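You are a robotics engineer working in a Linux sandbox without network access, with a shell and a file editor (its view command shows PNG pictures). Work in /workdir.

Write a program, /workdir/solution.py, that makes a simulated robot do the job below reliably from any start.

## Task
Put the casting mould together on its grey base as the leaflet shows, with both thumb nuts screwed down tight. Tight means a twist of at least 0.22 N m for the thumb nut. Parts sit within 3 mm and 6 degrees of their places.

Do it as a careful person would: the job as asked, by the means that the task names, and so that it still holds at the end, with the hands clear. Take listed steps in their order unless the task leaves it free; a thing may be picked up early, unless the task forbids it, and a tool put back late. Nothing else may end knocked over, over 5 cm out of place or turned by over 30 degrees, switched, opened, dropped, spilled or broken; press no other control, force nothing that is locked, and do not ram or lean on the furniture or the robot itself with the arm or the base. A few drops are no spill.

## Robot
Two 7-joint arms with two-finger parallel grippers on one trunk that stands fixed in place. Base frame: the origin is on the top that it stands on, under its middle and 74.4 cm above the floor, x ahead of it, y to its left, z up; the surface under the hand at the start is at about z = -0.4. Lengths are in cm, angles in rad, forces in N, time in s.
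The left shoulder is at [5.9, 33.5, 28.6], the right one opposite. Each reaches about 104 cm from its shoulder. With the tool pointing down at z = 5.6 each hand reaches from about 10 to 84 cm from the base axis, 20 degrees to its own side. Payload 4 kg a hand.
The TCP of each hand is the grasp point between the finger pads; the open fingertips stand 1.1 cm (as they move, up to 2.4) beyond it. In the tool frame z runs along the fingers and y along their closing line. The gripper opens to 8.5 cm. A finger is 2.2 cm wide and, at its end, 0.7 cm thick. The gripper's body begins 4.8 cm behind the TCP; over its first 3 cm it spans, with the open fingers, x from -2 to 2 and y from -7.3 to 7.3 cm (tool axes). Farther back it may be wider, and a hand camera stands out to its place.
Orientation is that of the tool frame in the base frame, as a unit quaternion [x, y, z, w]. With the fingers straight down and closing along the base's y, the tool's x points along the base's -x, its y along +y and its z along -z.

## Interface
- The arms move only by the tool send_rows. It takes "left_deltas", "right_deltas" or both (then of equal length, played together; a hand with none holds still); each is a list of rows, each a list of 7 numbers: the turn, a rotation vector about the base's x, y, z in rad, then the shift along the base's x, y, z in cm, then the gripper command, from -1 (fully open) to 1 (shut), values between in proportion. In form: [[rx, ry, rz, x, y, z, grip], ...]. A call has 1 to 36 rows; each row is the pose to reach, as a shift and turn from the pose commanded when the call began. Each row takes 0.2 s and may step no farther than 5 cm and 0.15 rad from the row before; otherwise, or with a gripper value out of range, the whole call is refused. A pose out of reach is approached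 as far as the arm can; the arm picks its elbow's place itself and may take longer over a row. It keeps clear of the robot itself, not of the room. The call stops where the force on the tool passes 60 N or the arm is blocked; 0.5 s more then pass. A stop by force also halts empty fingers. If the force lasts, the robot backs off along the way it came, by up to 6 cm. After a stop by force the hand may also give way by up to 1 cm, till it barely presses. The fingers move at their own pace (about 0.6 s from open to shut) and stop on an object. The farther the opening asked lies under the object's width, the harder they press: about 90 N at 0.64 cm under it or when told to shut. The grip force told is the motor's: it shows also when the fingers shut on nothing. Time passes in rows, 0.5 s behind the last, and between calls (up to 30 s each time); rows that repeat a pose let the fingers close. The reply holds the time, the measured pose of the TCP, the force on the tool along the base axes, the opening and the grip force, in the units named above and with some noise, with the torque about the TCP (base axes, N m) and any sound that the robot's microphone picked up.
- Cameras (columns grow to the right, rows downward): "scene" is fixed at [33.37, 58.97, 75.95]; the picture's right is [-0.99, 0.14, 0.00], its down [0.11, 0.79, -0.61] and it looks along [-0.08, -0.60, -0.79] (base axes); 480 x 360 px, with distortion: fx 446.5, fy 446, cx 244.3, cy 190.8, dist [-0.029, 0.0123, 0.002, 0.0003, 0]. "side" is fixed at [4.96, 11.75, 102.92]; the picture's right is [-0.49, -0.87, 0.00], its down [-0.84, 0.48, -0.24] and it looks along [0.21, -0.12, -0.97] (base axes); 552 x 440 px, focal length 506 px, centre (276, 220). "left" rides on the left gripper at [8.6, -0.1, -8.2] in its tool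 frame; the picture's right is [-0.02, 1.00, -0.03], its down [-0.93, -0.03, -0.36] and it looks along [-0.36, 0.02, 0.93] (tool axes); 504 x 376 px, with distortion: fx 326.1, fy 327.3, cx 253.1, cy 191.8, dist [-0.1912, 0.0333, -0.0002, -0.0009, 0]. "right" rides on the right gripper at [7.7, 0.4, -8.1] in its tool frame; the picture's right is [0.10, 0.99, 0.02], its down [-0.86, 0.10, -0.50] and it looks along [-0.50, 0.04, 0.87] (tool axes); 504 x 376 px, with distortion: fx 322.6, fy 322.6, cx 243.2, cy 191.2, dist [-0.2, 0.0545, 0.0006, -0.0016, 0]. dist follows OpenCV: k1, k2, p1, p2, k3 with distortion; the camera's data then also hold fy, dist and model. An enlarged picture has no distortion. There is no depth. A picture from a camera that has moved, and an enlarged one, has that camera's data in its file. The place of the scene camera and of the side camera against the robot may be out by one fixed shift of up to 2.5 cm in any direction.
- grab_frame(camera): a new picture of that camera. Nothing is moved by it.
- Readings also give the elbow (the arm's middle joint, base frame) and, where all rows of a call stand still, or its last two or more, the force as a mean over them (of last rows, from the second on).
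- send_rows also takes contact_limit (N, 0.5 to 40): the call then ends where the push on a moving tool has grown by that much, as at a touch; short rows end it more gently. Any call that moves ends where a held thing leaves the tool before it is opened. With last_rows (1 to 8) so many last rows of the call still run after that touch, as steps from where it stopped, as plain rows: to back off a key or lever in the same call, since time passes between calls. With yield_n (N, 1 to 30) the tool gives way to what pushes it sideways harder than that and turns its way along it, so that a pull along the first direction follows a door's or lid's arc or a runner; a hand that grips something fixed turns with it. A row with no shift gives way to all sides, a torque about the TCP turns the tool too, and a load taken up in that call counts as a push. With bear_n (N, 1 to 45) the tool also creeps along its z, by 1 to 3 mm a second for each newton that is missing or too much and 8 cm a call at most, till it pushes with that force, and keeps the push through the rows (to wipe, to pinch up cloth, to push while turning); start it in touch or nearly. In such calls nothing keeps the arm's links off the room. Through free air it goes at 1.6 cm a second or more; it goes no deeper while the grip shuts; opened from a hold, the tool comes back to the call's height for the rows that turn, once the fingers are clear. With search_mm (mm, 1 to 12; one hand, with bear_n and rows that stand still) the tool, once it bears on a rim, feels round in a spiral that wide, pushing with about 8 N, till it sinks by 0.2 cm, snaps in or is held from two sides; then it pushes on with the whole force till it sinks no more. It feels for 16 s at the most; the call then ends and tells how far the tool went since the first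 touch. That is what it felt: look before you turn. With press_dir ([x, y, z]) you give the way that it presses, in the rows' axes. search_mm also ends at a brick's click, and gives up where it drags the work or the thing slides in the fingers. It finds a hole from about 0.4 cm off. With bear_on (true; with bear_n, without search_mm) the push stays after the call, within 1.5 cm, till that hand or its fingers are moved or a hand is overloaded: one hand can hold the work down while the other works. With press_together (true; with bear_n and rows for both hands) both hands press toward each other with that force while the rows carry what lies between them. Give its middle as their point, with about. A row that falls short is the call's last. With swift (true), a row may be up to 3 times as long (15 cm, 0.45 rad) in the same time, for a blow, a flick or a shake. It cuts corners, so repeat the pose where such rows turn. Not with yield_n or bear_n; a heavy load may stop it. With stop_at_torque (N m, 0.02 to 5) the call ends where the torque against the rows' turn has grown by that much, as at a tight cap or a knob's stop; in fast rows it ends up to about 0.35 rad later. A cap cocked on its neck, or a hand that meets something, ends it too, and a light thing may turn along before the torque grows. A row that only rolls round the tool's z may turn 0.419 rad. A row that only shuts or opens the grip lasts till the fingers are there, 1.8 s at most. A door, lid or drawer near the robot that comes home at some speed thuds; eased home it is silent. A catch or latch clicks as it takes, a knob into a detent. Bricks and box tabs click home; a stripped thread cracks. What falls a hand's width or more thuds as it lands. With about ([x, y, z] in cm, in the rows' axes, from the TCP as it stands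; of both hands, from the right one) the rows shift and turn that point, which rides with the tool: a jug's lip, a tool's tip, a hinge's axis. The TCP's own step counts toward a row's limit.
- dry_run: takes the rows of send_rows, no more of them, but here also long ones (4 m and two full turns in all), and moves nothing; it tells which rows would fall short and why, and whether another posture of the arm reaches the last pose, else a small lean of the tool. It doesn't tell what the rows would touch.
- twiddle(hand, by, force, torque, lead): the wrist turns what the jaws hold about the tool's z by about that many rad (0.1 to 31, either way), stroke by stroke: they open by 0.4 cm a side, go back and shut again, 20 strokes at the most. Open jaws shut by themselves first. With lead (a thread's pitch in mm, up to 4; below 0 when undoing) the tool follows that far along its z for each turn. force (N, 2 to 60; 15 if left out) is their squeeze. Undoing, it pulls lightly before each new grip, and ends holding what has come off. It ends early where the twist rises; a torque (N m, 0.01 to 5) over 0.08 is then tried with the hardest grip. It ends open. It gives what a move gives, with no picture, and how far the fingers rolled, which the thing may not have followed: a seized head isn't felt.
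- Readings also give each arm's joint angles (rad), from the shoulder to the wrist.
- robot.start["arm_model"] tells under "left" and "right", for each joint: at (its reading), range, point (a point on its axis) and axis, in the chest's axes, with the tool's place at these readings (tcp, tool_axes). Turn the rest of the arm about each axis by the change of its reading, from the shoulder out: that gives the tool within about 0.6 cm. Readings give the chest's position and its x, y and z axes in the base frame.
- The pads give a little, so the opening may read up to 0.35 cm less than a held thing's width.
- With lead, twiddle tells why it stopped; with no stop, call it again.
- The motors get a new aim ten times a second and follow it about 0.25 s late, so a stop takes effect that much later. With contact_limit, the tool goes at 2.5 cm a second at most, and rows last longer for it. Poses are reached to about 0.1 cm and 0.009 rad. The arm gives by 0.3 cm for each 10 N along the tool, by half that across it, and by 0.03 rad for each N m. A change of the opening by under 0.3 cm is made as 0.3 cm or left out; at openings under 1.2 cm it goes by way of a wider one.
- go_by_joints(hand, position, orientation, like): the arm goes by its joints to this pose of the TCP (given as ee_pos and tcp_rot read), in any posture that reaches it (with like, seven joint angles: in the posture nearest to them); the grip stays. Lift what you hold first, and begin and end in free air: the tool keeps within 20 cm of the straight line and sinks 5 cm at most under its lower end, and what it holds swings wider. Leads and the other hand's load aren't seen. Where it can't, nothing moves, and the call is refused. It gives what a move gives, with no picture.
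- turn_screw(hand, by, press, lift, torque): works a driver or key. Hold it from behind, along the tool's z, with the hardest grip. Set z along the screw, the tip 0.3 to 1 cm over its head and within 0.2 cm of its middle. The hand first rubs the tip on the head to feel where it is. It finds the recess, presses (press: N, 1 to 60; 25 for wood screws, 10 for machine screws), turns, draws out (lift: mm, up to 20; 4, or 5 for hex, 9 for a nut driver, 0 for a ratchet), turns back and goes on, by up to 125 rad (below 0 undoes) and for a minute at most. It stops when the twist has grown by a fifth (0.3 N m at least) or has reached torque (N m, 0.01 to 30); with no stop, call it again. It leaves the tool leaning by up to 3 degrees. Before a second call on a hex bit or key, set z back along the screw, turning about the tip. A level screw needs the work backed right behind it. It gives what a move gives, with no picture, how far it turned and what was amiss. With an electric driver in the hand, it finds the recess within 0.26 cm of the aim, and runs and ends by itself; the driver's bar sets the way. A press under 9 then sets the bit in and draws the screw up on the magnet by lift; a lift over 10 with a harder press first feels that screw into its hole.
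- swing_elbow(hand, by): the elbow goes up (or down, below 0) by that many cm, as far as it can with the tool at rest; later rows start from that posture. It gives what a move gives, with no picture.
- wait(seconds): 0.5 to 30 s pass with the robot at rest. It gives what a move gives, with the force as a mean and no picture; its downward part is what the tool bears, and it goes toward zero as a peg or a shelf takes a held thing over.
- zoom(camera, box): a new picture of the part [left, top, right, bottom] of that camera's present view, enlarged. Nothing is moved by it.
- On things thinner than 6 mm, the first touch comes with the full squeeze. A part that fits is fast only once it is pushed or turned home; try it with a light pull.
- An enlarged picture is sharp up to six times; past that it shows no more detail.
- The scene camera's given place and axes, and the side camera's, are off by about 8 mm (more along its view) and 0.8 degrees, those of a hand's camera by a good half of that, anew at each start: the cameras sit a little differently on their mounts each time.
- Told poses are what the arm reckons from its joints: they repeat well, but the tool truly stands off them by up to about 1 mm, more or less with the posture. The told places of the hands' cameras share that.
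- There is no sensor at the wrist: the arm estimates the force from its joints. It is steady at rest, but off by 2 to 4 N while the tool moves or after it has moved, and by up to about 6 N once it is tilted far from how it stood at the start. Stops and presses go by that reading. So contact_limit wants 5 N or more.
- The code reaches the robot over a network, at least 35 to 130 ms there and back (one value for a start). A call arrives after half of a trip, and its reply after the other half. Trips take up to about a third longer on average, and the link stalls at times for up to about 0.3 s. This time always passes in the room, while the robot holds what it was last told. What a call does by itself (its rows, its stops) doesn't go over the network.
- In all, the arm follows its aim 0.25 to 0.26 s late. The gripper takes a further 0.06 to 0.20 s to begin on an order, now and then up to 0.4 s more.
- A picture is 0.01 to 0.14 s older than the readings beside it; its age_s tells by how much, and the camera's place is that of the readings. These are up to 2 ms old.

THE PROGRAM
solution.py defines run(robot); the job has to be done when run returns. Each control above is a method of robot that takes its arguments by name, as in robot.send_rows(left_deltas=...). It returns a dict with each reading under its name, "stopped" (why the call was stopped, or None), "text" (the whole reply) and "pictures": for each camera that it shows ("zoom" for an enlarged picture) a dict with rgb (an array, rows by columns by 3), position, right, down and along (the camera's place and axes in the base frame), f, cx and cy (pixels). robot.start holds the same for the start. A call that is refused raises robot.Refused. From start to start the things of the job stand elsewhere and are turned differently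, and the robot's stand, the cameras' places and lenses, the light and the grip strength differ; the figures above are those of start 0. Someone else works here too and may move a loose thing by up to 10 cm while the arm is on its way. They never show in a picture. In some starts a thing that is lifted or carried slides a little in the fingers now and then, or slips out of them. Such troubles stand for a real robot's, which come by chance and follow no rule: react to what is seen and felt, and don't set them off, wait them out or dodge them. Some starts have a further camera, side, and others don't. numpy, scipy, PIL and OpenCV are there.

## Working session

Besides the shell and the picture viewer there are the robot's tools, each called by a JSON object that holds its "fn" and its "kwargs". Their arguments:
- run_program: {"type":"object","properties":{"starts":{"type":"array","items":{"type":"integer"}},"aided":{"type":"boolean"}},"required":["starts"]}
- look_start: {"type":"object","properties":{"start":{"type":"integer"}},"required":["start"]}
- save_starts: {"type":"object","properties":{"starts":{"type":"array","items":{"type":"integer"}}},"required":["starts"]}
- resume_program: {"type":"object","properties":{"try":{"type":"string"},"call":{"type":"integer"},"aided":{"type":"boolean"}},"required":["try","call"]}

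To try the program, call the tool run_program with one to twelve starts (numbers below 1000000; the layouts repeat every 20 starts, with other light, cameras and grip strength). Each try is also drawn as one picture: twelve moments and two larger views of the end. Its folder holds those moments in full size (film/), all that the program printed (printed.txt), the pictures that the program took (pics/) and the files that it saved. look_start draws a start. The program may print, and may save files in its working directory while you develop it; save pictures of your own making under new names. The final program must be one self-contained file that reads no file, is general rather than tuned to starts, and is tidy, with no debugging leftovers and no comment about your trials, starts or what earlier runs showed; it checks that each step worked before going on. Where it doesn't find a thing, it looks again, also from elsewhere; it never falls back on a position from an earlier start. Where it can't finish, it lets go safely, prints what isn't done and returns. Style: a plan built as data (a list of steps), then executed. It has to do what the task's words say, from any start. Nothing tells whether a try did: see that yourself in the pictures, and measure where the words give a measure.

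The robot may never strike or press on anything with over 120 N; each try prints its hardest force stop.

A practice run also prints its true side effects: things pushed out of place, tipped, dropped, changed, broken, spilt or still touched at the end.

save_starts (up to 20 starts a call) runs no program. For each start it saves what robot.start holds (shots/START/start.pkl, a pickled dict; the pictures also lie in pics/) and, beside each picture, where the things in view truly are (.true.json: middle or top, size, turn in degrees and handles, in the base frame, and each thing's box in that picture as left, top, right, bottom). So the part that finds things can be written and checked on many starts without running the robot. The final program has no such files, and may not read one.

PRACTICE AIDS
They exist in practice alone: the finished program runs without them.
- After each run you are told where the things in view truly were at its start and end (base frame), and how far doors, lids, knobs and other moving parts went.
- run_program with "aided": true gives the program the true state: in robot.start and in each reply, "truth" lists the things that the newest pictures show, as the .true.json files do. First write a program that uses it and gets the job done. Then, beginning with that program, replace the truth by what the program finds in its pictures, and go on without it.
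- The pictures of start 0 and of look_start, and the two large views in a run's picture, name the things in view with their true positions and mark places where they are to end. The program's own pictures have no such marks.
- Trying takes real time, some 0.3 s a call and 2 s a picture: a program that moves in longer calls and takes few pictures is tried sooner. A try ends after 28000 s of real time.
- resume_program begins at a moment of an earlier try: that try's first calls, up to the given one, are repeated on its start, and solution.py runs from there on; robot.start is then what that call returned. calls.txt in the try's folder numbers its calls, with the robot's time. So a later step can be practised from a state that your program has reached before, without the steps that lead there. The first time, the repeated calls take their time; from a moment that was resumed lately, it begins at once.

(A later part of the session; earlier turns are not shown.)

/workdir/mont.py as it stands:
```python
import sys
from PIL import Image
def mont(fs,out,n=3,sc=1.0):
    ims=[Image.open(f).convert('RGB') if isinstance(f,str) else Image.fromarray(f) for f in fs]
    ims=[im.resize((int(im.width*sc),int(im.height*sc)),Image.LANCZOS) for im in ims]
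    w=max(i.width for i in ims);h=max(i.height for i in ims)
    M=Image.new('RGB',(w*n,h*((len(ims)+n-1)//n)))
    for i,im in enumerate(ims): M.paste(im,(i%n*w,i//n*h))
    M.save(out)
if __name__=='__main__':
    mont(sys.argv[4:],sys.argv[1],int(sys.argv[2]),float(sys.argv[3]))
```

View /workdir/v/a.png

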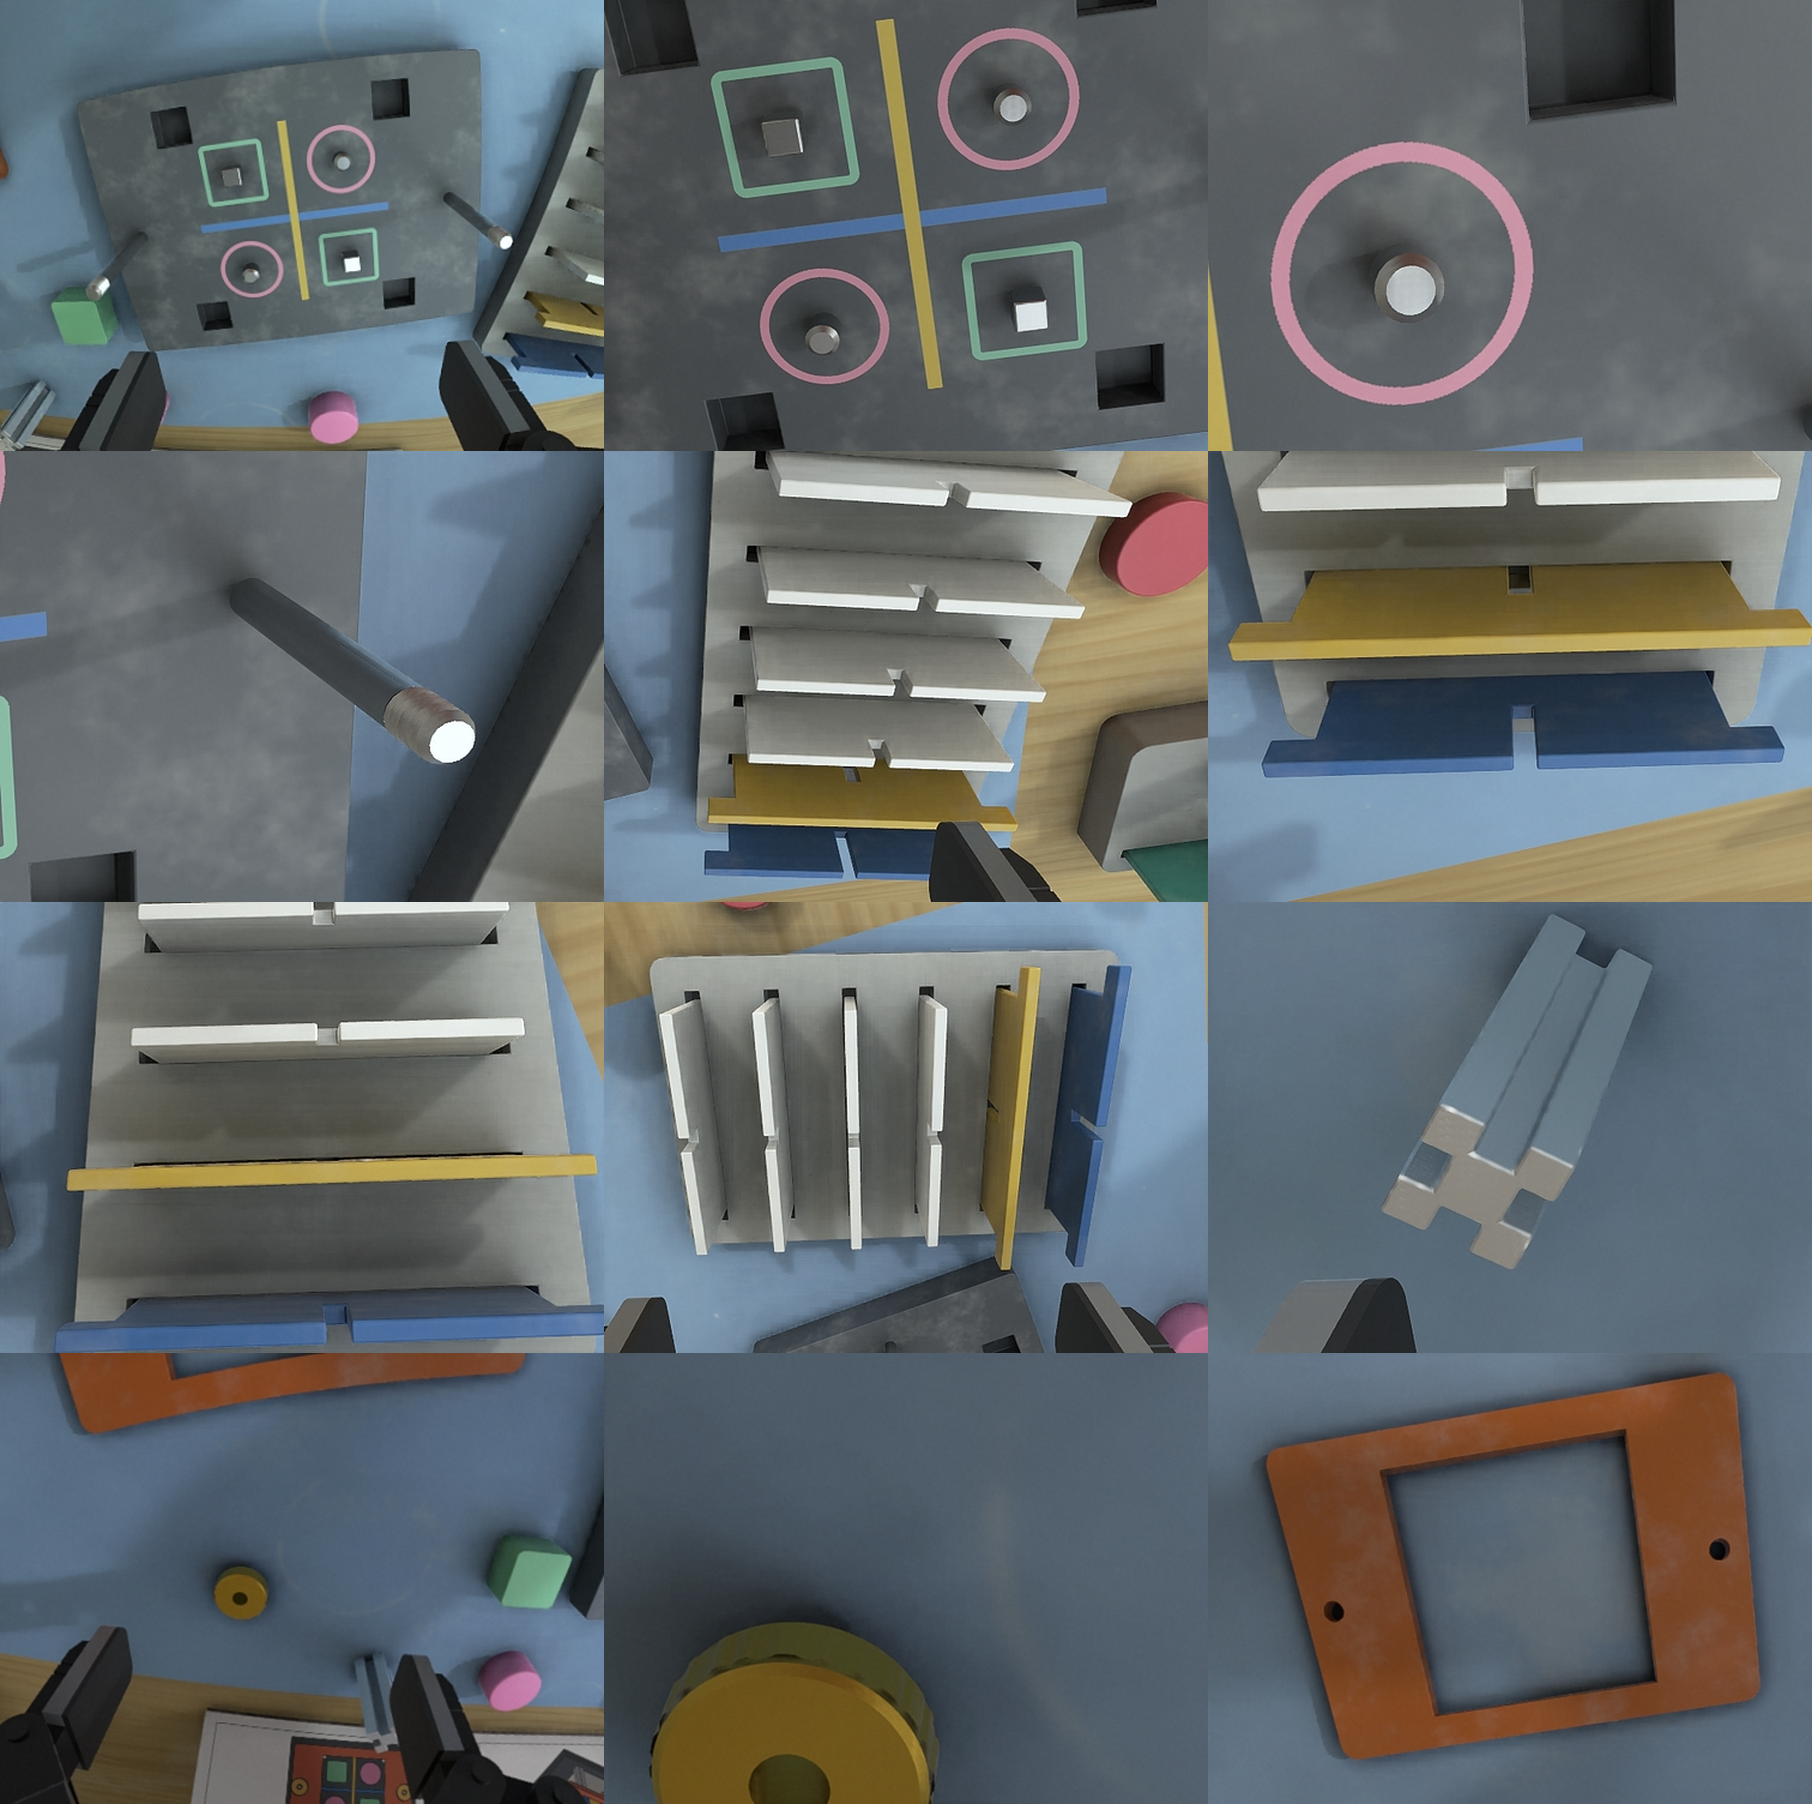

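```bash
cd /workdir; mkdir -p src dev; cat > lib0.py <<'E'
import numpy as np, time, pickle
from scipy.spatial.transform import Rotation as Rot
def rot(v): return Rot.from_rotvec(v).as_matrix()
def pose(p=(0,0,0),R=np.eye(3)):
    T=np.eye(4);T[:3,:3]=R;T[:3,3]=p;return T
DOWN=np.diag([-1.,1,-1])
def ori(yaw,tilt=0,roll=0):
    return rot([0,0,np.radians(yaw)])@DOWN@rot([0,np.radians(tilt),0])@rot([np.radians(roll),0,0])
class Kin:
    def __init__(s,start,h):
        m=start['arm_model'][h]; c=np.array(start['chest position'])
        s.at=np.array(m['at']); s.pt=np.array(m['point'])+c; s.ax=np.array(m['axis']); s.ax/=np.linalg.norm(s.ax,axis=1)[:,None]
        s.T0=pose(np.array(m['tcp'])+c,np.array(m['tool_axes']).T); s.lim=np.array(m['range'])
    def fk(s,q):
        T=np.eye(4);P=[];A=[]
        for i in range(7):
            P.append(T[:3,:3]@s.pt[i]+T[:3,3]);A.append(T[:3,:3]@s.ax[i])
            R=rot(s.ax[i]*(q[i]-s.at[i])); T=T@pose(s.pt[i]-R@s.pt[i],R)
        return T@s.T0,np.array(P),np.array(A)
    def ik(s,T,q3=0):
        w=T[:3,3]-31*T[:3,2]-s.pt[1]
        q=np.array([np.arctan2(w[1],w[0])*s.ax[0,2],.5,q3,1.7,0,.9,0]); fr=[0,1,3,4,5,6]
        for it in range(60):
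            F,P,A=s.fk(q); J=np.vstack([np.cross(A,F[:3,3]-P).T/30,A.T])
            e=np.r_[(T[:3,3]-F[:3,3])/30,Rot.from_matrix(T[:3,:3]@F[:3,:3].T).as_rotvec()]
            if it==0: q[6]+=e[3:]@A[6]; continue
            d=np.linalg.solve(J[:,fr].T@J[:,fr]+1e-3*np.eye(6),J[:,fr].T@e); q[fr]+=d/max(1,np.abs(d).max()/.3)
        return (q+np.pi)%(2*np.pi)-np.pi
class M:
    def __init__(s,robot):
        s.r=robot; s.last=robot.start; s.k={h:Kin(robot.start,h) for h in('left','right')}; s.log=[]
        s.C={}
        for h in s.k:
            p=robot.start['pictures'][h]; s.C[h]=np.linalg.inv(s.pose(h))@pose(p['position'],np.array([p['right'],p['down'],p['along']]).T)
    def pose(s,h): return pose(s.last[h+'_ee_pos'],Rot.from_quat(s.last[h+'_tcp_rot']).as_matrix())
    def go(s,h,T,q3=0):
        q=s.k[h].ik(T,q3); t=time.time(); t0=s.last['t']; q0=np.array(s.last[h+'_joint angles'])
        if (q<s.k[h].lim[:,0]).any() or (q>s.k[h].lim[:,1]).any(): print('limit',h,q.round(2)); return False
        try: s.last=s.r.go_by_joints(hand=h,position=T[:3,3].tolist(),orientation=Rot.from_matrix(T[:3,:3]).as_quat().tolist(),like=q.tolist())
        except s.r.Refused as e: print('refused',e); return False
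        print(h,T[:3,3].round(1),'err',(s.pose(h)[:3,3]-T[:3,3]).round(2),'dq',(s.last[h+'_joint angles']-q).round(2),'mv',(q-q0).round(1),s.last['stopped'],round(time.time()-t,1),round(s.last['t']-t0,1))
        return True
    def look(s,h,P,d,yaw,off):
        # camera looks at P from d away, off degrees from vertical
        Rc=rot([0,0,np.radians(yaw)])@np.array([[0,1,0],[1,0,0],[0,0,-1.]])@rot([-np.radians(off),0,0])
        return s.go(h,pose(np.array(P)-d*Rc[:,2],Rc)@np.linalg.inv(s.C[h]))
    def keep(s,r,c,h,tag):
        s.last=r; s.log.append(dict(tag=tag,h=h,pic=dict(r['pictures'][c]),rd={k:v for k,v in r.items() if k not in('pictures','text')}))
    def frame(s,h,tag): s.keep(s.r.grab_frame(camera=h),h,h,tag)
    def zoom(s,h,P,half,tag):
        pic=s.r.start['pictures'][h]
        v=(np.linalg.inv(s.pose(h)@s.C[h])@np.r_[P,1])[:3]; x,y=v[:2]/v[2]; r2=x*x+y*y; k=1+pic['dist'][0]*r2+pic['dist'][1]*r2*r2
        u,w=pic['cx']+pic['f']*x*k,pic['cy']+pic['f']*y*k; hw=half/v[2]*pic['f']; hh=hw*.746
        s.keep(s.r.zoom(camera=h,box=[max(0,u-hw),max(0,w-hh),min(503,u+hw),min(375,w+hh)]),'zoom',h,tag)
E
cat lib0.py > solution.py; cat >> solution.py <<'E'
def run(robot):
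    m=M(robot); T=robot.start['truth']; g=lambda n:[t for t in T if t['name']==n]
    b=g('mould base')[0]; z0=b['foot_top_z'][0]; B=np.r_[b['centre'][:2],z0+1.8]; k=b['size'][0]/21.3
    for P,d,yaw,off in (([30,35,0],42,0,0),([10,12,0],42,-30,-30)):
        if m.look('left',P,d,yaw,off): m.frame('left','survey')
    m.go('right',pose([42,-28,25],ori(0)))
    for d,yaw,off in ((20,0,0),(30,0,0),(20,90,20),(20,180,30),(20,200,10),(30,140,30)):
        if m.look('left',B,d,yaw,off): m.zoom('left',B,10*k,'base')
    m.go('left',pose([30,62,25],ori(50)))
    for P,d,yaw,off in (([32,-25,0],42,0,0),([32,10,0],42,45,0),([8,-12,0],42,30,-30),([8,10,0],42,60,-10)):
        if m.look('right',P,d,yaw,off): m.frame('right','survey')
    for d,yaw,off in ((20,30,0),(20,30,35),(32,30,20),(20,120,30),(20,120,0),(20,210,30),(20,210,50),(30,210,15),(20,300,30),(20,300,50)):
        if m.look('right',B,d,yaw,off): m.zoom('right',B,10*k,'base'); m.frame('right','basefull')
    for n,half,d in (('corner post',4,16),('round core',3.5,17),('square core',3.5,17),('pouring collar',14,26)):
        t=min(g(n),key=lambda t:np.hypot(t['centre'][0]-30,t['centre'][1]+3))
        for yaw,off in ((30,0),(30,35),(100,35),(310,35)):
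            if m.look('right',t['centre'],d+2,yaw,off): m.zoom('right',t['centre'],half*k,n)
    m.go('right',pose([42,-20,25],ori(0)))
    for n in ('blue divider','yellow divider','mould wall'):
        t=max(g(n),key=lambda t:t['centre'][0])
        for yaw,off in ((0,10),(0,-30),(90,25),(180,35),(270,25)):
            if m.look('left',t['centre'],21,yaw,off): m.zoom('left',t['centre'],(8 if yaw%180==0 else 10.5)*k,n)
    pickle.dump(dict(start={k:(v if k!='pictures' else {c:dict(p) for c,p in v.items()}) for k,v in robot.start.items()},log=m.log),open('data.pkl','wb'))
E
```

```text
(no output)
```

{"fn": "run_program", "kwargs": {"starts": [0,4], "aided": true}}

```text
start 0: the program crashed; ended at 5 s after 4 calls; force stops 0; side effects: none; picture: runs/005_start0/film.png
truly, at the start (base frame, cm): mould base middle [29.0, 7.9, 3.9], turned -84.0 degrees; round core middle [43.8, -4.0, 0.7], turned 135.0 degrees; corner post middle [24.9, -46.3, 2.5], turned 35.0 degrees; square core middle [31.2, -39.7, 0.7], turned -107.0 degrees; corner post middle [44.0, -13.3, 2.5], turned 122.0 degrees; square core middle [35.8, -6.3, 0.7], turned 2.0 degrees; corner post middle [19.6, -43.9, 2.5], turned 98.0 degrees; round core middle [45.4, 10.4, 0.7], turned 158.0 degrees; corner post middle [14.2, -0.3, 2.5], turned 147.0 degrees; mould wall middle [23.6, 32.0, 2.7], turned 75.0 degrees; mould wall middle [26.8, 31.1, 2.7], turned 75.0 degrees; mould wall middle [30.0, 30.3, 2.7], turned 75.0 degrees; mould wall middle [33.2, 29.4, 2.7], turned 75.0 degrees; blue divider middle [39.7, 27.6, 2.7], turned 75.0 degrees; yellow divider middle [36.4, 28.5, 2.7], turned 75.0 degrees; pouring collar middle [22.2, -21.3, 0.1], turned -76.0 degrees
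truly, at the end (base frame, cm): mould base middle [29.0, 7.9, 3.9], turned -84.0 degrees; round core middle [43.8, -4.0, 0.7], turned 135.0 degrees; corner post middle [24.9, -46.3, 2.5], turned 35.0 degrees; square core middle [31.2, -39.7, 0.7], turned -107.0 degrees; corner post middle [44.0, -13.3, 2.5], turned 122.0 degrees; square core middle [35.8, -6.3, 0.7], turned 2.0 degrees; corner post middle [19.6, -43.9, 2.5], turned 98.0 degrees; round core middle [45.4, 10.4, 0.7], turned 158.0 degrees; corner post middle [14.2, -0.3, 2.5], turned 147.0 degrees; mould wall middle [23.6, 32.0, 2.7], turned 75.0 degrees; mould wall middle [26.8, 31.1, 2.7], turned 75.0 degrees; mould wall middle [30.0, 30.3, 2.7], turned 75.0 degrees; mould wall middle [33.2, 29.4, 2.7], turned 75.0 degrees; blue divider middle [39.7, 27.6, 2.7], turned 75.0 degrees; yellow divider middle [36.4, 28.5, 2.7], turned 75.0 degrees; pouring collar middle [22.2, -21.3, 0.1], turned -76.0 degrees
limit left [-0.08  0.24  0.    1.62 -0.    1.64 -3.09]
refused it found no way there; nothing moved
right [ 42. -28.  25.] err [0.   0.   0.03] dq [-0.01  0.   -0.02 -0.    0.    0.   -0.  ] mv [ 0.1 -0.2  0.6  0.4 -0.2 -0.3  0.5] None 1.1 2.4
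left [34.   7.8 10.7] err [ 0.02 -0.04 -0.03] dq [ 0.  0.  0. -0. -0.  0.  0.] mv [ 0.7  0.4  0.7  0.2 -0.4 -0.3  0.1] None 1.1 2.6
Traceback (most recent call last):
  File "solution.py", line 62, in run
    if m.look('left',B,d,yaw,off): m.zoom('left',B,10*k,'base')
       ~~~~~~^^^^^^^^^^^^^^^^^^^^
  File "solution.py", line 46, in look
    return s.go(h,pose(np.array(P)-d*Rc[:,2],Rc)@np.linalg.inv(s.C[h]))
           ~~~~^^^^^^^^^^^^^^^^^^^^^^^^^^^^^^^^^^^^^^^^^^^^^^^^^^^^^^^^
  File "solution.py", line 37, in go
    q=s.k[h].ik(T,q3); t=time.time(); t0=s.last['t']; q0=np.array(s.last[h+'_joint angles'])
                                         ~~~~~~^^^^^
KeyError: 't'

start 4: the program crashed; ended at 6 s after 3 calls; force stops 0; side effects: none; picture: runs/005_start4/film.png
truly, at the start (base frame, cm): mould base middle [26.7, 7.0, 4.3], turned -85.0 degrees; round core middle [6.9, 8.6, 0.6], turned -80.0 degrees; corner post middle [35.3, -34.3, 2.8], turned -56.0 degrees; square core middle [40.0, 12.1, 0.6], turned 106.0 degrees; corner post middle [48.3, -27.7, 2.8], turned 48.0 degrees; square core middle [40.9, 5.7, 0.6], turned -88.0 degrees; corner post middle [44.6, -10.3, 2.8], turned 173.0 degrees; round core middle [44.4, -18.4, 0.6], turned -72.0 degrees; corner post middle [15.5, -9.9, 2.8], turned -152.0 degrees; mould wall middle [17.1, 29.3, 3.0], turned 96.0 degrees; mould wall middle [20.9, 29.8, 3.0], turned 96.0 degrees; mould wall middle [24.8, 30.2, 3.0], turned 96.0 degrees; mould wall middle [28.6, 30.6, 3.0], turned 96.0 degrees; blue divider middle [36.2, 31.5, 3.0], turned -84.0 degrees; yellow divider middle [32.4, 31.0, 3.0], turned -84.0 degrees; pouring collar middle [29.1, -19.4, 0.0], turned -79.0 degrees
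truly, at the end (base frame, cm): mould base middle [26.7, 7.0, 4.3], turned -85.0 degrees; round core middle [6.9, 8.6, 0.6], turned -80.0 degrees; corner post middle [35.3, -34.3, 2.8], turned -56.0 degrees; square core middle [40.0, 12.1, 0.6], turned 106.0 degrees; corner post middle [48.3, -27.7, 2.8], turned 48.0 degrees; square core middle [40.9, 5.7, 0.6], turned -88.0 degrees; corner post middle [44.6, -10.3, 2.8], turned 173.0 degrees; round core middle [44.4, -18.4, 0.6], turned -72.0 degrees; corner post middle [15.5, -9.9, 2.8], turned -152.0 degrees; mould wall middle [17.1, 29.3, 3.0], turned 96.0 degrees; mould wall middle [20.9, 29.8, 3.0], turned 96.0 degrees; mould wall middle [24.8, 30.2, 3.0], turned 96.0 degrees; mould wall middle [28.6, 30.6, 3.0], turned 96.0 degrees; blue divider middle [36.2, 31.5, 3.0], turned -84.0 degrees; yellow divider middle [32.4, 31.0, 3.0], turned -84.0 degrees; pouring collar middle [29.1, -19.4, 0.0], turned -79.0 degrees
limit left [-0.02  0.28  0.    1.62  0.03  1.7  -3.07]
limit left [ 0.81  0.88  0.    1.12 -0.25  2.1   2.9 ]
right [ 42. -28.  25.] err [0.06 0.03 0.04] dq [-0.02  0.   -0.02 -0.01  0.    0.01 -0.  ] mv [ 0.7 -0.2  1.   0.3 -0.4 -0.2  0.3] None 1.5 3.3
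left [30.3  6.4 10.4] err [-0.04  0.06 -0.09] dq [-0.04  0.   -0.06 -0.    0.04 -0.01 -0.04] mv [ 0.6  0.3  0.7  0.2 -0.5 -0.2  0.3] None 1.0 2.3
Traceback (most recent call last):
  File "solution.py", line 62, in run
    if m.look('left',B,d,yaw,off): m.zoom('left',B,10*k,'base')
       ~~~~~~^^^^^^^^^^^^^^^^^^^^
  File "solution.py", line 46, in look
    return s.go(h,pose(np.array(P)-d*Rc[:,2],Rc)@np.linalg.inv(s.C[h]))
           ~~~~^^^^^^^^^^^^^^^^^^^^^^^^^^^^^^^^^^^^^^^^^^^^^^^^^^^^^^^^
  File "solution.py", line 37, in go
    q=s.k[h].ik(T,q3); t=time.time(); t0=s.last['t']; q0=np.array(s.last[h+'_joint angles'])
                                         ~~~~~~^^^^^
KeyError: 't'
```

```bash
cd /workdir; ls runs runs/*_start4
```

```text
runs:
002_start0
004_start0
005_start0
005_start4

runs/005_start4:
calls.txt
film
film.png
pics
printed.txt
solution.py
```

```bash
cd /workdir; sed -i "s/s.last=r; s.log.append(dict(tag=tag,h=h,pic=dict(r\['pictures'\]\[c\]),rd={k:v for k,v in r.items()/len(s.log)<2 and print({k:v for k,v in r.items() if k!='pictures' and k!='truth'}); s.log.append(dict(tag=tag,h=h,pic=dict(r['pictures'][c]),rd={k:v for k,v in s.last.items()/" solution.py lib0.py; sed -i "s/(\[30,35,0\],42,0,0),(\[10,12,0\],42,-30,-30)/([32,35,0],42,15,0),([10,12,0],42,10,-20)/" solution.py
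```

```text
(no output)
```

{"fn": "run_program", "kwargs": {"starts": [0,4], "aided": true}}

```text
start 0: the program ran to its end; ended at 254 s after 82 calls; force stops 0; side effects: none; picture: runs/006_start0/film.png
truly, at the start (base frame, cm): mould base middle [29.0, 7.9, 3.9], turned -84.0 degrees; round core middle [43.8, -4.0, 0.7], turned 135.0 degrees; corner post middle [24.9, -46.3, 2.5], turned 35.0 degrees; square core middle [31.2, -39.7, 0.7], turned -107.0 degrees; corner post middle [44.0, -13.3, 2.5], turned 122.0 degrees; square core middle [35.8, -6.3, 0.7], turned 2.0 degrees; corner post middle [19.6, -43.9, 2.5], turned 98.0 degrees; round core middle [45.4, 10.4, 0.7], turned 158.0 degrees; corner post middle [14.2, -0.3, 2.5], turned 147.0 degrees; mould wall middle [23.6, 32.0, 2.7], turned 75.0 degrees; mould wall middle [26.8, 31.1, 2.7], turned 75.0 degrees; mould wall middle [30.0, 30.3, 2.7], turned 75.0 degrees; mould wall middle [33.2, 29.4, 2.7], turned 75.0 degrees; blue divider middle [39.7, 27.6, 2.7], turned 75.0 degrees; yellow divider middle [36.4, 28.5, 2.7], turned 75.0 degrees; pouring collar middle [22.2, -21.3, 0.1], turned -76.0 degrees
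truly, at the end (base frame, cm): mould base middle [29.0, 7.9, 3.9], turned -84.0 degrees; round core middle [43.8, -4.0, 0.7], turned 135.0 degrees; corner post middle [24.9, -46.3, 2.5], turned 35.0 degrees; square core middle [31.2, -39.7, 0.7], turned -107.0 degrees; corner post middle [44.0, -13.3, 2.5], turned 122.0 degrees; square core middle [35.8, -6.3, 0.7], turned 2.0 degrees; corner post middle [19.6, -43.9, 2.5], turned 98.0 degrees; round core middle [45.4, 10.4, 0.7], turned 158.0 degrees; corner post middle [14.2, -0.3, 2.5], turned 147.0 degrees; mould wall middle [23.6, 32.0, 2.7], turned 75.0 degrees; mould wall middle [26.8, 31.1, 2.7], turned 75.0 degrees; mould wall middle [30.0, 30.3, 2.7], turned 75.0 degrees; mould wall middle [33.2, 29.4, 2.7], turned 75.0 degrees; blue divider middle [39.7, 27.6, 2.7], turned 75.0 degrees; yellow divider middle [36.4, 28.5, 2.7], turned 75.0 degrees; pouring collar middle [22.2, -21.3, 0.1], turned -76.0 degrees
oved
right [ 25.  -20.8  17.3] err [ 0.03 -0.   -0.03] dq [-0.03  0.   -0.04 -0.    0.01  0.   -0.02] mv [-0.1 -0.1 -0.  -0.   0.2  0.7  5. ] None 6.8 15.2
limit right [ 0.57 -0.31  0.    2.66 -0.02  0.7   3.  ]
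right [ 24.5 -28.7  15.7] err [ 0.04  0.03 -0.02] dq [ 0.12 -0.    0.12  0.    0.    0.   -0.  ] mv [-0.4 -0.4  0.   0.5 -0.1 -0.5 -4.5] None 5.7 13.8
right [ 16.5 -16.1  15.7] err [ 0.01 -0.02 -0.04] dq [-0.44  0.01 -0.44 -0.01  0.02 -0.   -0.02] mv [ 0.9  0.  -0.1 -0.   0.3 -0.   2.4] None 3.3 7.8
right [ 42. -20.  25.] err [-0.04 -0.02 -0.01] dq [-0.05  0.   -0.06 -0.    0.02  0.   -0.02] mv [-0.4  0.2  0.4 -0.6 -0.1  0.4  1.9] None 2.8 6.2
limit left [ 0.1   0.5   0.    1.83 -0.06  1.01  3.05]
left [49.2 27.5  9.1] err [-1.72 -7.01  3.13] dq [ 0.15 -0.19 -0.05  0.2   0.05 -0.18 -0.74] mv [-0.7  0.8  0.  -0.9 -0.1  0.8  3.2] stopped (left hand): the arm was blocked (hand on something outside); the commanded pose is now the measured one 3.3 7.3
left [39.8 27.8 14.2] err [-0.01  0.04  0.04] dq [-0.01 -0.   -0.02  0.    0.01  0.   -0.01] mv [-0.  -0.7  0.1  1.1  0.2 -1.1 -1.1] None 1.7 4.0
left [41.5 27.7 14. ] err [-0.01  0.01 -0.03] dq [ 0.02  0.    0.02 -0.   -0.01  0.    0.02] mv [-0.1  0.2  0.  -0.3 -0.1  0.4 -1.4] None 2.0 4.8
left [39.6 27.4 14.2] err [-0.01 -0.02  0.04] dq [ 0.04 -0.    0.04 -0.   -0.02  0.01  0.02] mv [-0.1 -0.2 -0.   0.3 -0.1 -0.3 -1.5] None 2.1 5.0
limit left [ 0.09  0.44  0.    1.94 -0.06  0.96  3.07]
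limit left [ 0.05  1.14  0.    1.04 -0.08  1.86  3.07]
left [36.5 28.7 14.2] err [ 0.02 -0.02  0.02] dq [-0.02  0.   -0.02 -0.    0.    0.   -0.  ] mv [ 0.1 -0.1 -0.   0.1  0.2 -0.1  2.8] None 3.8 9.1
left [38.2 28.6 14. ] err [0.   0.01 0.  ] dq [ 0.01 -0.    0.02  0.   -0.01 -0.    0.  ] mv [-0.1  0.2  0.  -0.3 -0.1  0.3 -1.4] None 2.0 4.9
left [36.3 28.3 14.2] err [-0.01  0.01  0.  ] dq [ 0.02  0.    0.02 -0.   -0.01  0.    0.02] mv [-0.1 -0.2 -0.   0.2 -0.1 -0.3 -1.4] None 2.2 4.9
limit left [ 0.07  0.38  0.    2.04 -0.06  0.91  3.09]
limit left [ 0.04  1.07  0.    1.21 -0.06  1.76  3.08]
left [33.3 29.6 14.2] err [-0.03 -0.02  0.  ] dq [-0.   -0.   -0.01 -0.    0.    0.   -0.01] mv [ 0.1 -0.1 -0.   0.1  0.2 -0.1  2.8] None 3.8 9.0
left [35.  29.5 14. ] err [ 0.02 -0.01 -0.01] dq [ 0.02 -0.    0.03  0.   -0.01 -0.    0.02] mv [-0.1  0.2  0.  -0.3 -0.1  0.3 -1.4] None 2.0 4.8
left [33.1 29.2 14.2] err [-0.01 -0.    0.  ] dq [ 0.04 -0.    0.05  0.   -0.02  0.    0.02] mv [-0.1 -0.2 -0.   0.2 -0.1 -0.3 -1.4] None 2.0 5.0

start 4: the program ran to its end; ended at 173 s after 70 calls; force stops 0; side effects: none; picture: runs/006_start4/film.png
truly, at the start (base frame, cm): mould base middle [26.7, 7.0, 4.3], turned -85.0 degrees; round core middle [6.9, 8.6, 0.6], turned -80.0 degrees; corner post middle [35.3, -34.3, 2.8], turned -56.0 degrees; square core middle [40.0, 12.1, 0.6], turned 106.0 degrees; corner post middle [48.3, -27.7, 2.8], turned 48.0 degrees; square core middle [40.9, 5.7, 0.6], turned -88.0 degrees; corner post middle [44.6, -10.3, 2.8], turned 173.0 degrees; round core middle [44.4, -18.4, 0.6], turned -72.0 degrees; corner post middle [15.5, -9.9, 2.8], turned -152.0 degrees; mould wall middle [17.1, 29.3, 3.0], turned 96.0 degrees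; mould wall middle [20.9, 29.8, 3.0], turned 96.0 degrees; mould wall middle [24.8, 30.2, 3.0], turned 96.0 degrees; mould wall middle [28.6, 30.6, 3.0], turned 96.0 degrees; blue divider middle [36.2, 31.5, 3.0], turned -84.0 degrees; yellow divider middle [32.4, 31.0, 3.0], turned -84.0 degrees; pouring collar middle [29.1, -19.4, 0.0], turned -79.0 degrees
truly, at the end (base frame, cm): mould base middle [26.7, 7.0, 4.3], turned -85.0 degrees; round core middle [6.9, 8.6, 0.6], turned -80.0 degrees; corner post middle [35.3, -34.3, 2.8], turned -56.0 degrees; square core middle [40.0, 12.1, 0.6], turned 106.0 degrees; corner post middle [48.3, -27.7, 2.8], turned 48.0 degrees; square core middle [40.9, 5.7, 0.6], turned -88.0 degrees; corner post middle [44.6, -10.3, 2.8], turned 173.0 degrees; round core middle [44.4, -18.4, 0.6], turned -72.0 degrees; corner post middle [15.5, -9.9, 2.8], turned -152.0 degrees; mould wall middle [17.1, 29.3, 3.0], turned 96.0 degrees; mould wall middle [20.9, 29.8, 3.0], turned 96.0 degrees; mould wall middle [24.8, 30.2, 3.0], turned 96.0 degrees; mould wall middle [28.6, 30.6, 3.0], turned 96.0 degrees; blue divider middle [36.2, 31.5, 3.0], turned -84.0 degrees; yellow divider middle [32.4, 31.0, 3.0], turned -84.0 degrees; pouring collar middle [29.1, -19.4, 0.0], turned -79.0 degrees
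.2 4.9
right [ 44.5 -16.7   9.7] err [-0.01 -0.02 -0.02] dq [-0.02 -0.   -0.03 -0.    0.03  0.   -0.03] mv [ 0.3 -0.   0.   0.   0.6 -0.1  2.8] None 4.0 8.8
refused it found no way there; nothing moved
refused it found no way there; nothing moved
refused it found no way there; nothing moved
refused it found no way there; nothing moved
limit right [ 0.53  0.49  0.    1.79 -0.04  1.28 -3.1 ]
limit right [ 0.53 -0.16  0.    2.56 -0.07  0.54 -3.06]
right [ 29.1 -25.9  16.5] err [-0.05 -0.02 -0.04] dq [ 0.08 -0.    0.09  0.   -0.01  0.    0.01] mv [-0.5 -0.4  0.   0.3 -0.6  0.2 -2.7] None 3.3 8.8
right [ 25.9 -13.8  16.5] err [-0.01  0.02 -0.01] dq [-0.04  0.   -0.05 -0.    0.01  0.   -0.02] mv [ 0.8  0.  -0.1 -0.1  0.6 -0.   2.3] None 3.1 7.4
right [ 42. -20.  25.] err [0.03 0.05 0.04] dq [ 0.  0.  0. -0.  0.  0. -0.] mv [-0.6  0.1  0.1 -0.5 -0.3  0.4  1.7] None 2.4 5.7
limit left [0.06 0.48 0.   1.91 0.   1.05 3.13]
limit left [ 0.04  1.16  0.    1.03 -0.01  1.94 -3.12]
left [36.8 30.5 13.7] err [-0.04 -0.04  0.01] dq [-0.01 -0.   -0.02  0.    0.01  0.   -0.01] mv [-0.7 -0.1  0.   0.4 -0.  -0.3  1.7] None 2.3 5.6
left [39.1 32.1 13.3] err [ 0.02  0.   -0.05] dq [ 0.   -0.    0.    0.   -0.   -0.    0.01] mv [-0.   0.1  0.  -0.2  0.   0.2 -1.5] None 2.2 5.2
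left [35.6 32.5 13.7] err [ 0.01  0.01 -0.01] dq [ 0.02 -0.    0.02  0.   -0.01 -0.    0.01] mv [ 0.  -0.2 -0.   0.2  0.1 -0.2 -1.7] None 2.6 5.5
limit left [ 0.08  0.41  0.    2.03 -0.    1.    3.11]
limit left [ 0.05  1.09  0.    1.22 -0.02  1.82 -3.13]
left [33.  30.  13.7] err [ 0.04 -0.01 -0.03] dq [-0.02  0.   -0.03 -0.    0.02  0.   -0.02] mv [ 0.  -0.  -0.   0.  -0.1  0.   3.2] None 4.2 10.0
left [35.3 31.6 13.3] err [ 0.02  0.05 -0.01] dq [-0.  0. -0. -0.  0.  0. -0.] mv [-0.   0.1  0.  -0.2 -0.   0.2 -1.5] None 2.5 5.1
left [31.8 32.  13.7] err [ 0.01  0.07 -0.05] dq [ 0.05  0.    0.06  0.   -0.02 -0.    0.03] mv [ 0.1 -0.2  0.   0.2  0.1 -0.2 -1.7] None 2.6 5.7
limit left [ 0.11  0.35  0.    2.14 -0.01  0.94  3.1 ]
limit left [ 0.06  1.02  0.    1.4  -0.03  1.71 -3.13]
left [29.2 29.6 13.7] err [-0.01 -0.01 -0.02] dq [-0.08  0.   -0.09 -0.    0.02 -0.   -0.03] mv [-0.  -0.  -0.1  0.  -0.1  0.   3.2] None 4.5 9.9
left [31.5 31.2 13.3] err [0.02 0.02 0.  ] dq [ 0.01  0.    0.02 -0.   -0.01  0.    0.01] mv [ 0.   0.1  0.1 -0.2 -0.   0.2 -1.5] None 2.2 5.2
left [28.  31.6 13.7] err [-0.02 -0.    0.01] dq [ 0.07 -0.    0.07  0.   -0.02  0.    0.02] mv [ 0.  -0.2 -0.   0.2  0.1 -0.2 -1.7] None 2.4 5.6
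```

```bash
cd /workdir; ls runs runs/*6_start4; grep -v "^right \[\|^left \[" runs/006_start0/printed.txt | cut -c1-300
```

```text
runs:
002_start0
004_start0
005_start0
005_start4
006_start0
006_start4

runs/006_start4:
calls.txt
data.pkl
film
film.png
pics
printed.txt
solution.py
{'stopped': None, 'text': 'taken', 'taken': ''}
{'stopped': None, 'text': 'taken', 'taken': ''}
limit left [-0.88  0.22  0.    1.8   0.    1.12 -3.13]
limit right [ 0.94  1.19  0.   -0.08 -0.16  2.53  2.77]
limit right [ 0.79  0.85  0.    1.23 -0.28  2.08  2.76]
limit right [ 1.32  1.14  0.    0.18 -0.3   2.48  2.59]
refused it found no way there; nothing moved
refused it found no way there; nothing moved
refused it found no way there; nothing moved
refused it found no way there; nothing moved
refused it found no way there; nothing moved
refused it found no way there; nothing moved
refused it found no way there; nothing moved
refused it found no way there; nothing moved
refused it found no way there; nothing moved
refused it found no way there; nothing moved
refused it found no way there; nothing moved
limit right [ 0.57 -0.31  0.    2.66 -0.02  0.7   3.  ]
limit left [ 0.1   0.5   0.    1.83 -0.06  1.01  3.05]
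limit left [ 0.09  0.44  0.    1.94 -0.06  0.96  3.07]
limit left [ 0.05  1.14  0.    1.04 -0.08  1.86  3.07]
limit left [ 0.07  0.38  0.    2.04 -0.06  0.91  3.09]
limit left [ 0.04  1.07  0.    1.21 -0.06  1.76  3.08]
```

```bash
cd /workdir; sed -E 's/err \[[^]]*\] dq \[[^]]*\]//' runs/006_start0/printed.txt | cut -c1-110 | head -42; echo; sed -E 's/err \[[^]]*\] dq \[[^]]*\]//' runs/006_start4/printed.txt | cut -c1-110 | head -36; python3 -c "
import pickle
from mont import mont
d=pickle.load(open('runs/006_start0/data.pkl','rb'))
L=[l for l in d['log'] if l['tag']!='basefull']
print([l['tag'] for l in L])
mont([l['pic']['rgb'] for l in L],'v/a.png',6,.55)"
```

```text
left [36.9 36.2 31.3]  mv [-0.   0.   0.7 -0.  -0.2  0.3  0.4] None 1.2 2.5
{'stopped': None, 'text': 'taken', 'taken': ''}
left [25.2 14.6 27.7]  mv [ 0.5  0.1  0.   0.2 -0.3 -0.  -0.3] None 1.0 2.0
{'stopped': None, 'text': 'taken', 'taken': ''}
right [ 42. -28.  25.]  mv [ 0.1 -0.2  0.6  0.4 -0.2 -0.3  0.5] None 1.1 2.4
left [34.   7.8 10.7]  mv [ 0.2  0.3  0.  -0.   0.1 -0.6  0. ] None 1.2 2.4
left [34.   7.8 20.7]  mv [ 0.  -0.2  0.  -0.1  0.   0.3 -0.1] None 0.7 1.6
left [29.1  9.4 11.9]  mv [ 0.3 -0.1  0.   0.5  0.2 -0.7 -1.9] None 2.5 6.3
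left [29.3  8.  12. ]  mv [-0.   0.1  0.  -0.2 -0.1  0.2 -1.4] None 2.0 5.0
left [25.9  6.8 11.5]  mv [ 0.4 -0.1  0.   0.2  0.4 -0.2 -1.1] None 1.6 3.9
left [33.1  4.5 20.7]  mv [-0.3  0.1 -0.  -0.5 -0.3  0.6  1.6] None 2.1 5.5
limit left [-0.88  0.22  0.    1.8   0.    1.12 -3.13]
right [ 34.7 -26.   31.2]  mv [ 0.   0.2  0.  -0.3 -0.1  0.7 -0.1] None 1.1 2.7
limit right [ 0.94  1.19  0.   -0.08 -0.16  2.53  2.77]
limit right [ 0.79  0.85  0.    1.23 -0.28  2.08  2.76]
limit right [ 1.32  1.14  0.    0.18 -0.3   2.48  2.59]
refused it found no way there; nothing moved
refused it found no way there; nothing moved
refused it found no way there; nothing moved
refused it found no way there; nothing moved
right [28.5 10.7 10.6]  mv [ 1.2  0.5  0.  -0.3  0.4 -0.4 -5.5] None 7.4 16.8
refused it found no way there; nothing moved
refused it found no way there; nothing moved
refused it found no way there; nothing moved
right [27.   9.4 10.7]  mv [-0.2 -0.3 -0.   0.5 -0.3 -0.6  3.5] None 4.7 11.1
right [25.5 12.   9.3]  mv [ 0.2  0.2  0.  -0.3  0.2  0.4 -0.3] None 0.8 2.0
refused it found no way there; nothing moved
right [13.  -2.1  9.9]  mv [ 0.1 -0.5  0.   0.9 -0.1 -0.7  1.5] None 2.2 5.4
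right [15.5 -2.   9.9]  mv [-0.2  0.  -0.  -0.  -0.2  0.  -4.7] None 5.7 14.2
right [12.2  0.5  9.9]  mv [ 0.2  0.1 -0.  -0.2  0.3  0.2  3.2] None 4.1 10.0
right [46.6 -3.5  8.9]  mv [-0.8  0.6  0.  -1.2 -0.2  1.   2.4] None 4.0 10.0
refused it found no way there; nothing moved
right [45.2 -6.3  8.9]  mv [-0.  -0.4  0.   0.8 -0.1 -0.9 -4.9] None 6.5 14.9
refused it found no way there; nothing moved
right [38.6 -5.8  8.9]  mv [ 0.1  0.3 -0.  -0.4  0.1  0.7  4.9] None 7.2 14.8
right [34.1 -8.4  8.9]  mv [ 0.1 -0.5  0.1  0.8  0.  -1.  -0.1] None 1.6 3.7
right [37.2 -8.6  8.9]  mv [-0.1  0.1 -0.  -0.1 -0.1  0.1 -4.8] None 6.2 14.6
refused it found no way there; nothing moved
right [ 25.  -20.8  17.3]  mv [-0.1 -0.1 -0.  -0.   0.2  0.7  5. ] None 6.8 15.2
limit right [ 0.57 -0.31  0.    2.66 -0.02  0.7   3.  ]
right [ 24.5 -28.7  15.7]  mv [-0.4 -0.4  0.   0.5 -0.1 -0.5 -4.5] None 5.7 13.8
right [ 16.5 -16.1  15.7]  mv [ 0.9  0.  -0.1 -0.   0.3 -0.   2.4] None 3.3 7.8

limit left [-0.13  0.33  0.    1.55 -0.04  1.72  3.06]
left [23.9 13.8 28. ]  mv [ 0.3  0.   0.7  0.2 -0.6  0.4  0.3] None 1.3 2.7
{'stopped': None, 'text': 'taken', 'taken': ''}
right [ 42. -28.  25.]  mv [ 0.7 -0.2  1.   0.3 -0.4 -0.2  0.3] None 1.4 3.3
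left [30.3  6.4 10.4]  mv [ 0.2  0.2 -0.  -0.   0.1 -0.6 -0. ] None 1.2 2.4
{'stopped': None, 'text': '1.16 times; it has an f, cx and cy of its own', '1.16 times; it has an f, cx and cy
left [30.3  6.4 20.4]  mv [ 0.  -0.2  0.1 -0.1 -0.   0.3 -0. ] None 0.7 1.6
left [27.3  7.3 11.1]  mv [ 0.2 -0.2  0.1  0.6  0.  -0.9 -1.6] None 2.3 5.5
left [28.1  7.6 11. ]  mv [-0.   0.1 -0.  -0.1  0.1  0.1 -1.7] None 2.3 5.6
left [24.7  6.9 10.9]  mv [ 0.4 -0.  -0.   0.1  0.7 -0.1 -1.3] None 1.9 4.7
left [32.   3.3 19.6]  mv [-0.4  0.  -0.  -0.5 -0.6  0.5  1.9] None 2.6 6.3
limit left [-0.88  0.22  0.    1.8   0.    1.12 -3.13]
right [ 36.2 -23.8  31.1]  mv [ 0.1  0.1  0.  -0.3 -0.1  0.6 -0. ] None 1.1 2.4
limit right [ 0.96  1.1   0.    0.09 -0.15  2.35  2.9 ]
refused it found no way there; nothing moved
limit right [ 1.34  1.11  0.    0.19 -0.29  2.38  2.71]
refused it found no way there; nothing moved
refused it found no way there; nothing moved
refused it found no way there; nothing moved
refused it found no way there; nothing moved
right [23.6 10.1 10.4]  mv [ 1.2  0.5  0.1 -0.1  0.4 -0.4 -5.5] None 6.5 16.8
refused it found no way there; nothing moved
refused it found no way there; nothing moved
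refused it found no way there; nothing moved
refused it found no way there; nothing moved
right [25.6 11.3 10.4]  mv [-0.   0.  -0.  -0.   0.1  0.   3.1] None 4.0 9.9
refused it found no way there; nothing moved
limit right [1.37 0.17 0.   2.54 0.43 0.29 1.92]
limit right [ 0.99  0.16  0.    2.56 -0.49  0.34 -1.9 ]
right [16.  -8.7 11.1]  mv [ 0.  -0.5  0.   0.9 -0.1 -0.6  0.1] None 1.4 3.3
right [ 47.5 -15.3   8.7]  mv [-0.9  0.6  0.1 -1.  -0.3  0.7 -3.7] None 4.7 11.2
right [ 42.8 -18.    9.7]  mv [-0.1 -0.4 -0.1  0.8 -0.2 -1.   0.3] None 1.5 3.6
right [ 43.5 -19.8   9.7]  mv [-0.1  0.1  0.  -0.2 -0.1  0.3  1.4] None 2.2 4.9
right [ 44.5 -16.7   9.7]  mv [ 0.3 -0.   0.   0.   0.6 -0.1  2.8] None 4.0 8.8
refused it found no way there; nothing moved
refused it found no way there; nothing moved
['survey', 'survey', 'base', 'base', 'base', 'base', 'base', 'base', 'survey', 'base', 'base', 'base', 'corner post', 'corner post', 'corner post', 'round core', 'round core', 'square core', 'square core', 'square core', 'pouring collar', 'pouring collar', 'pouring collar', 'blue divider', 'blue divider', 'blue divider', 'blue divider', 'yellow divider', 'yellow divider', 'yellow divider', 'mould wall', 'mould wall', 'mould wall']
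```

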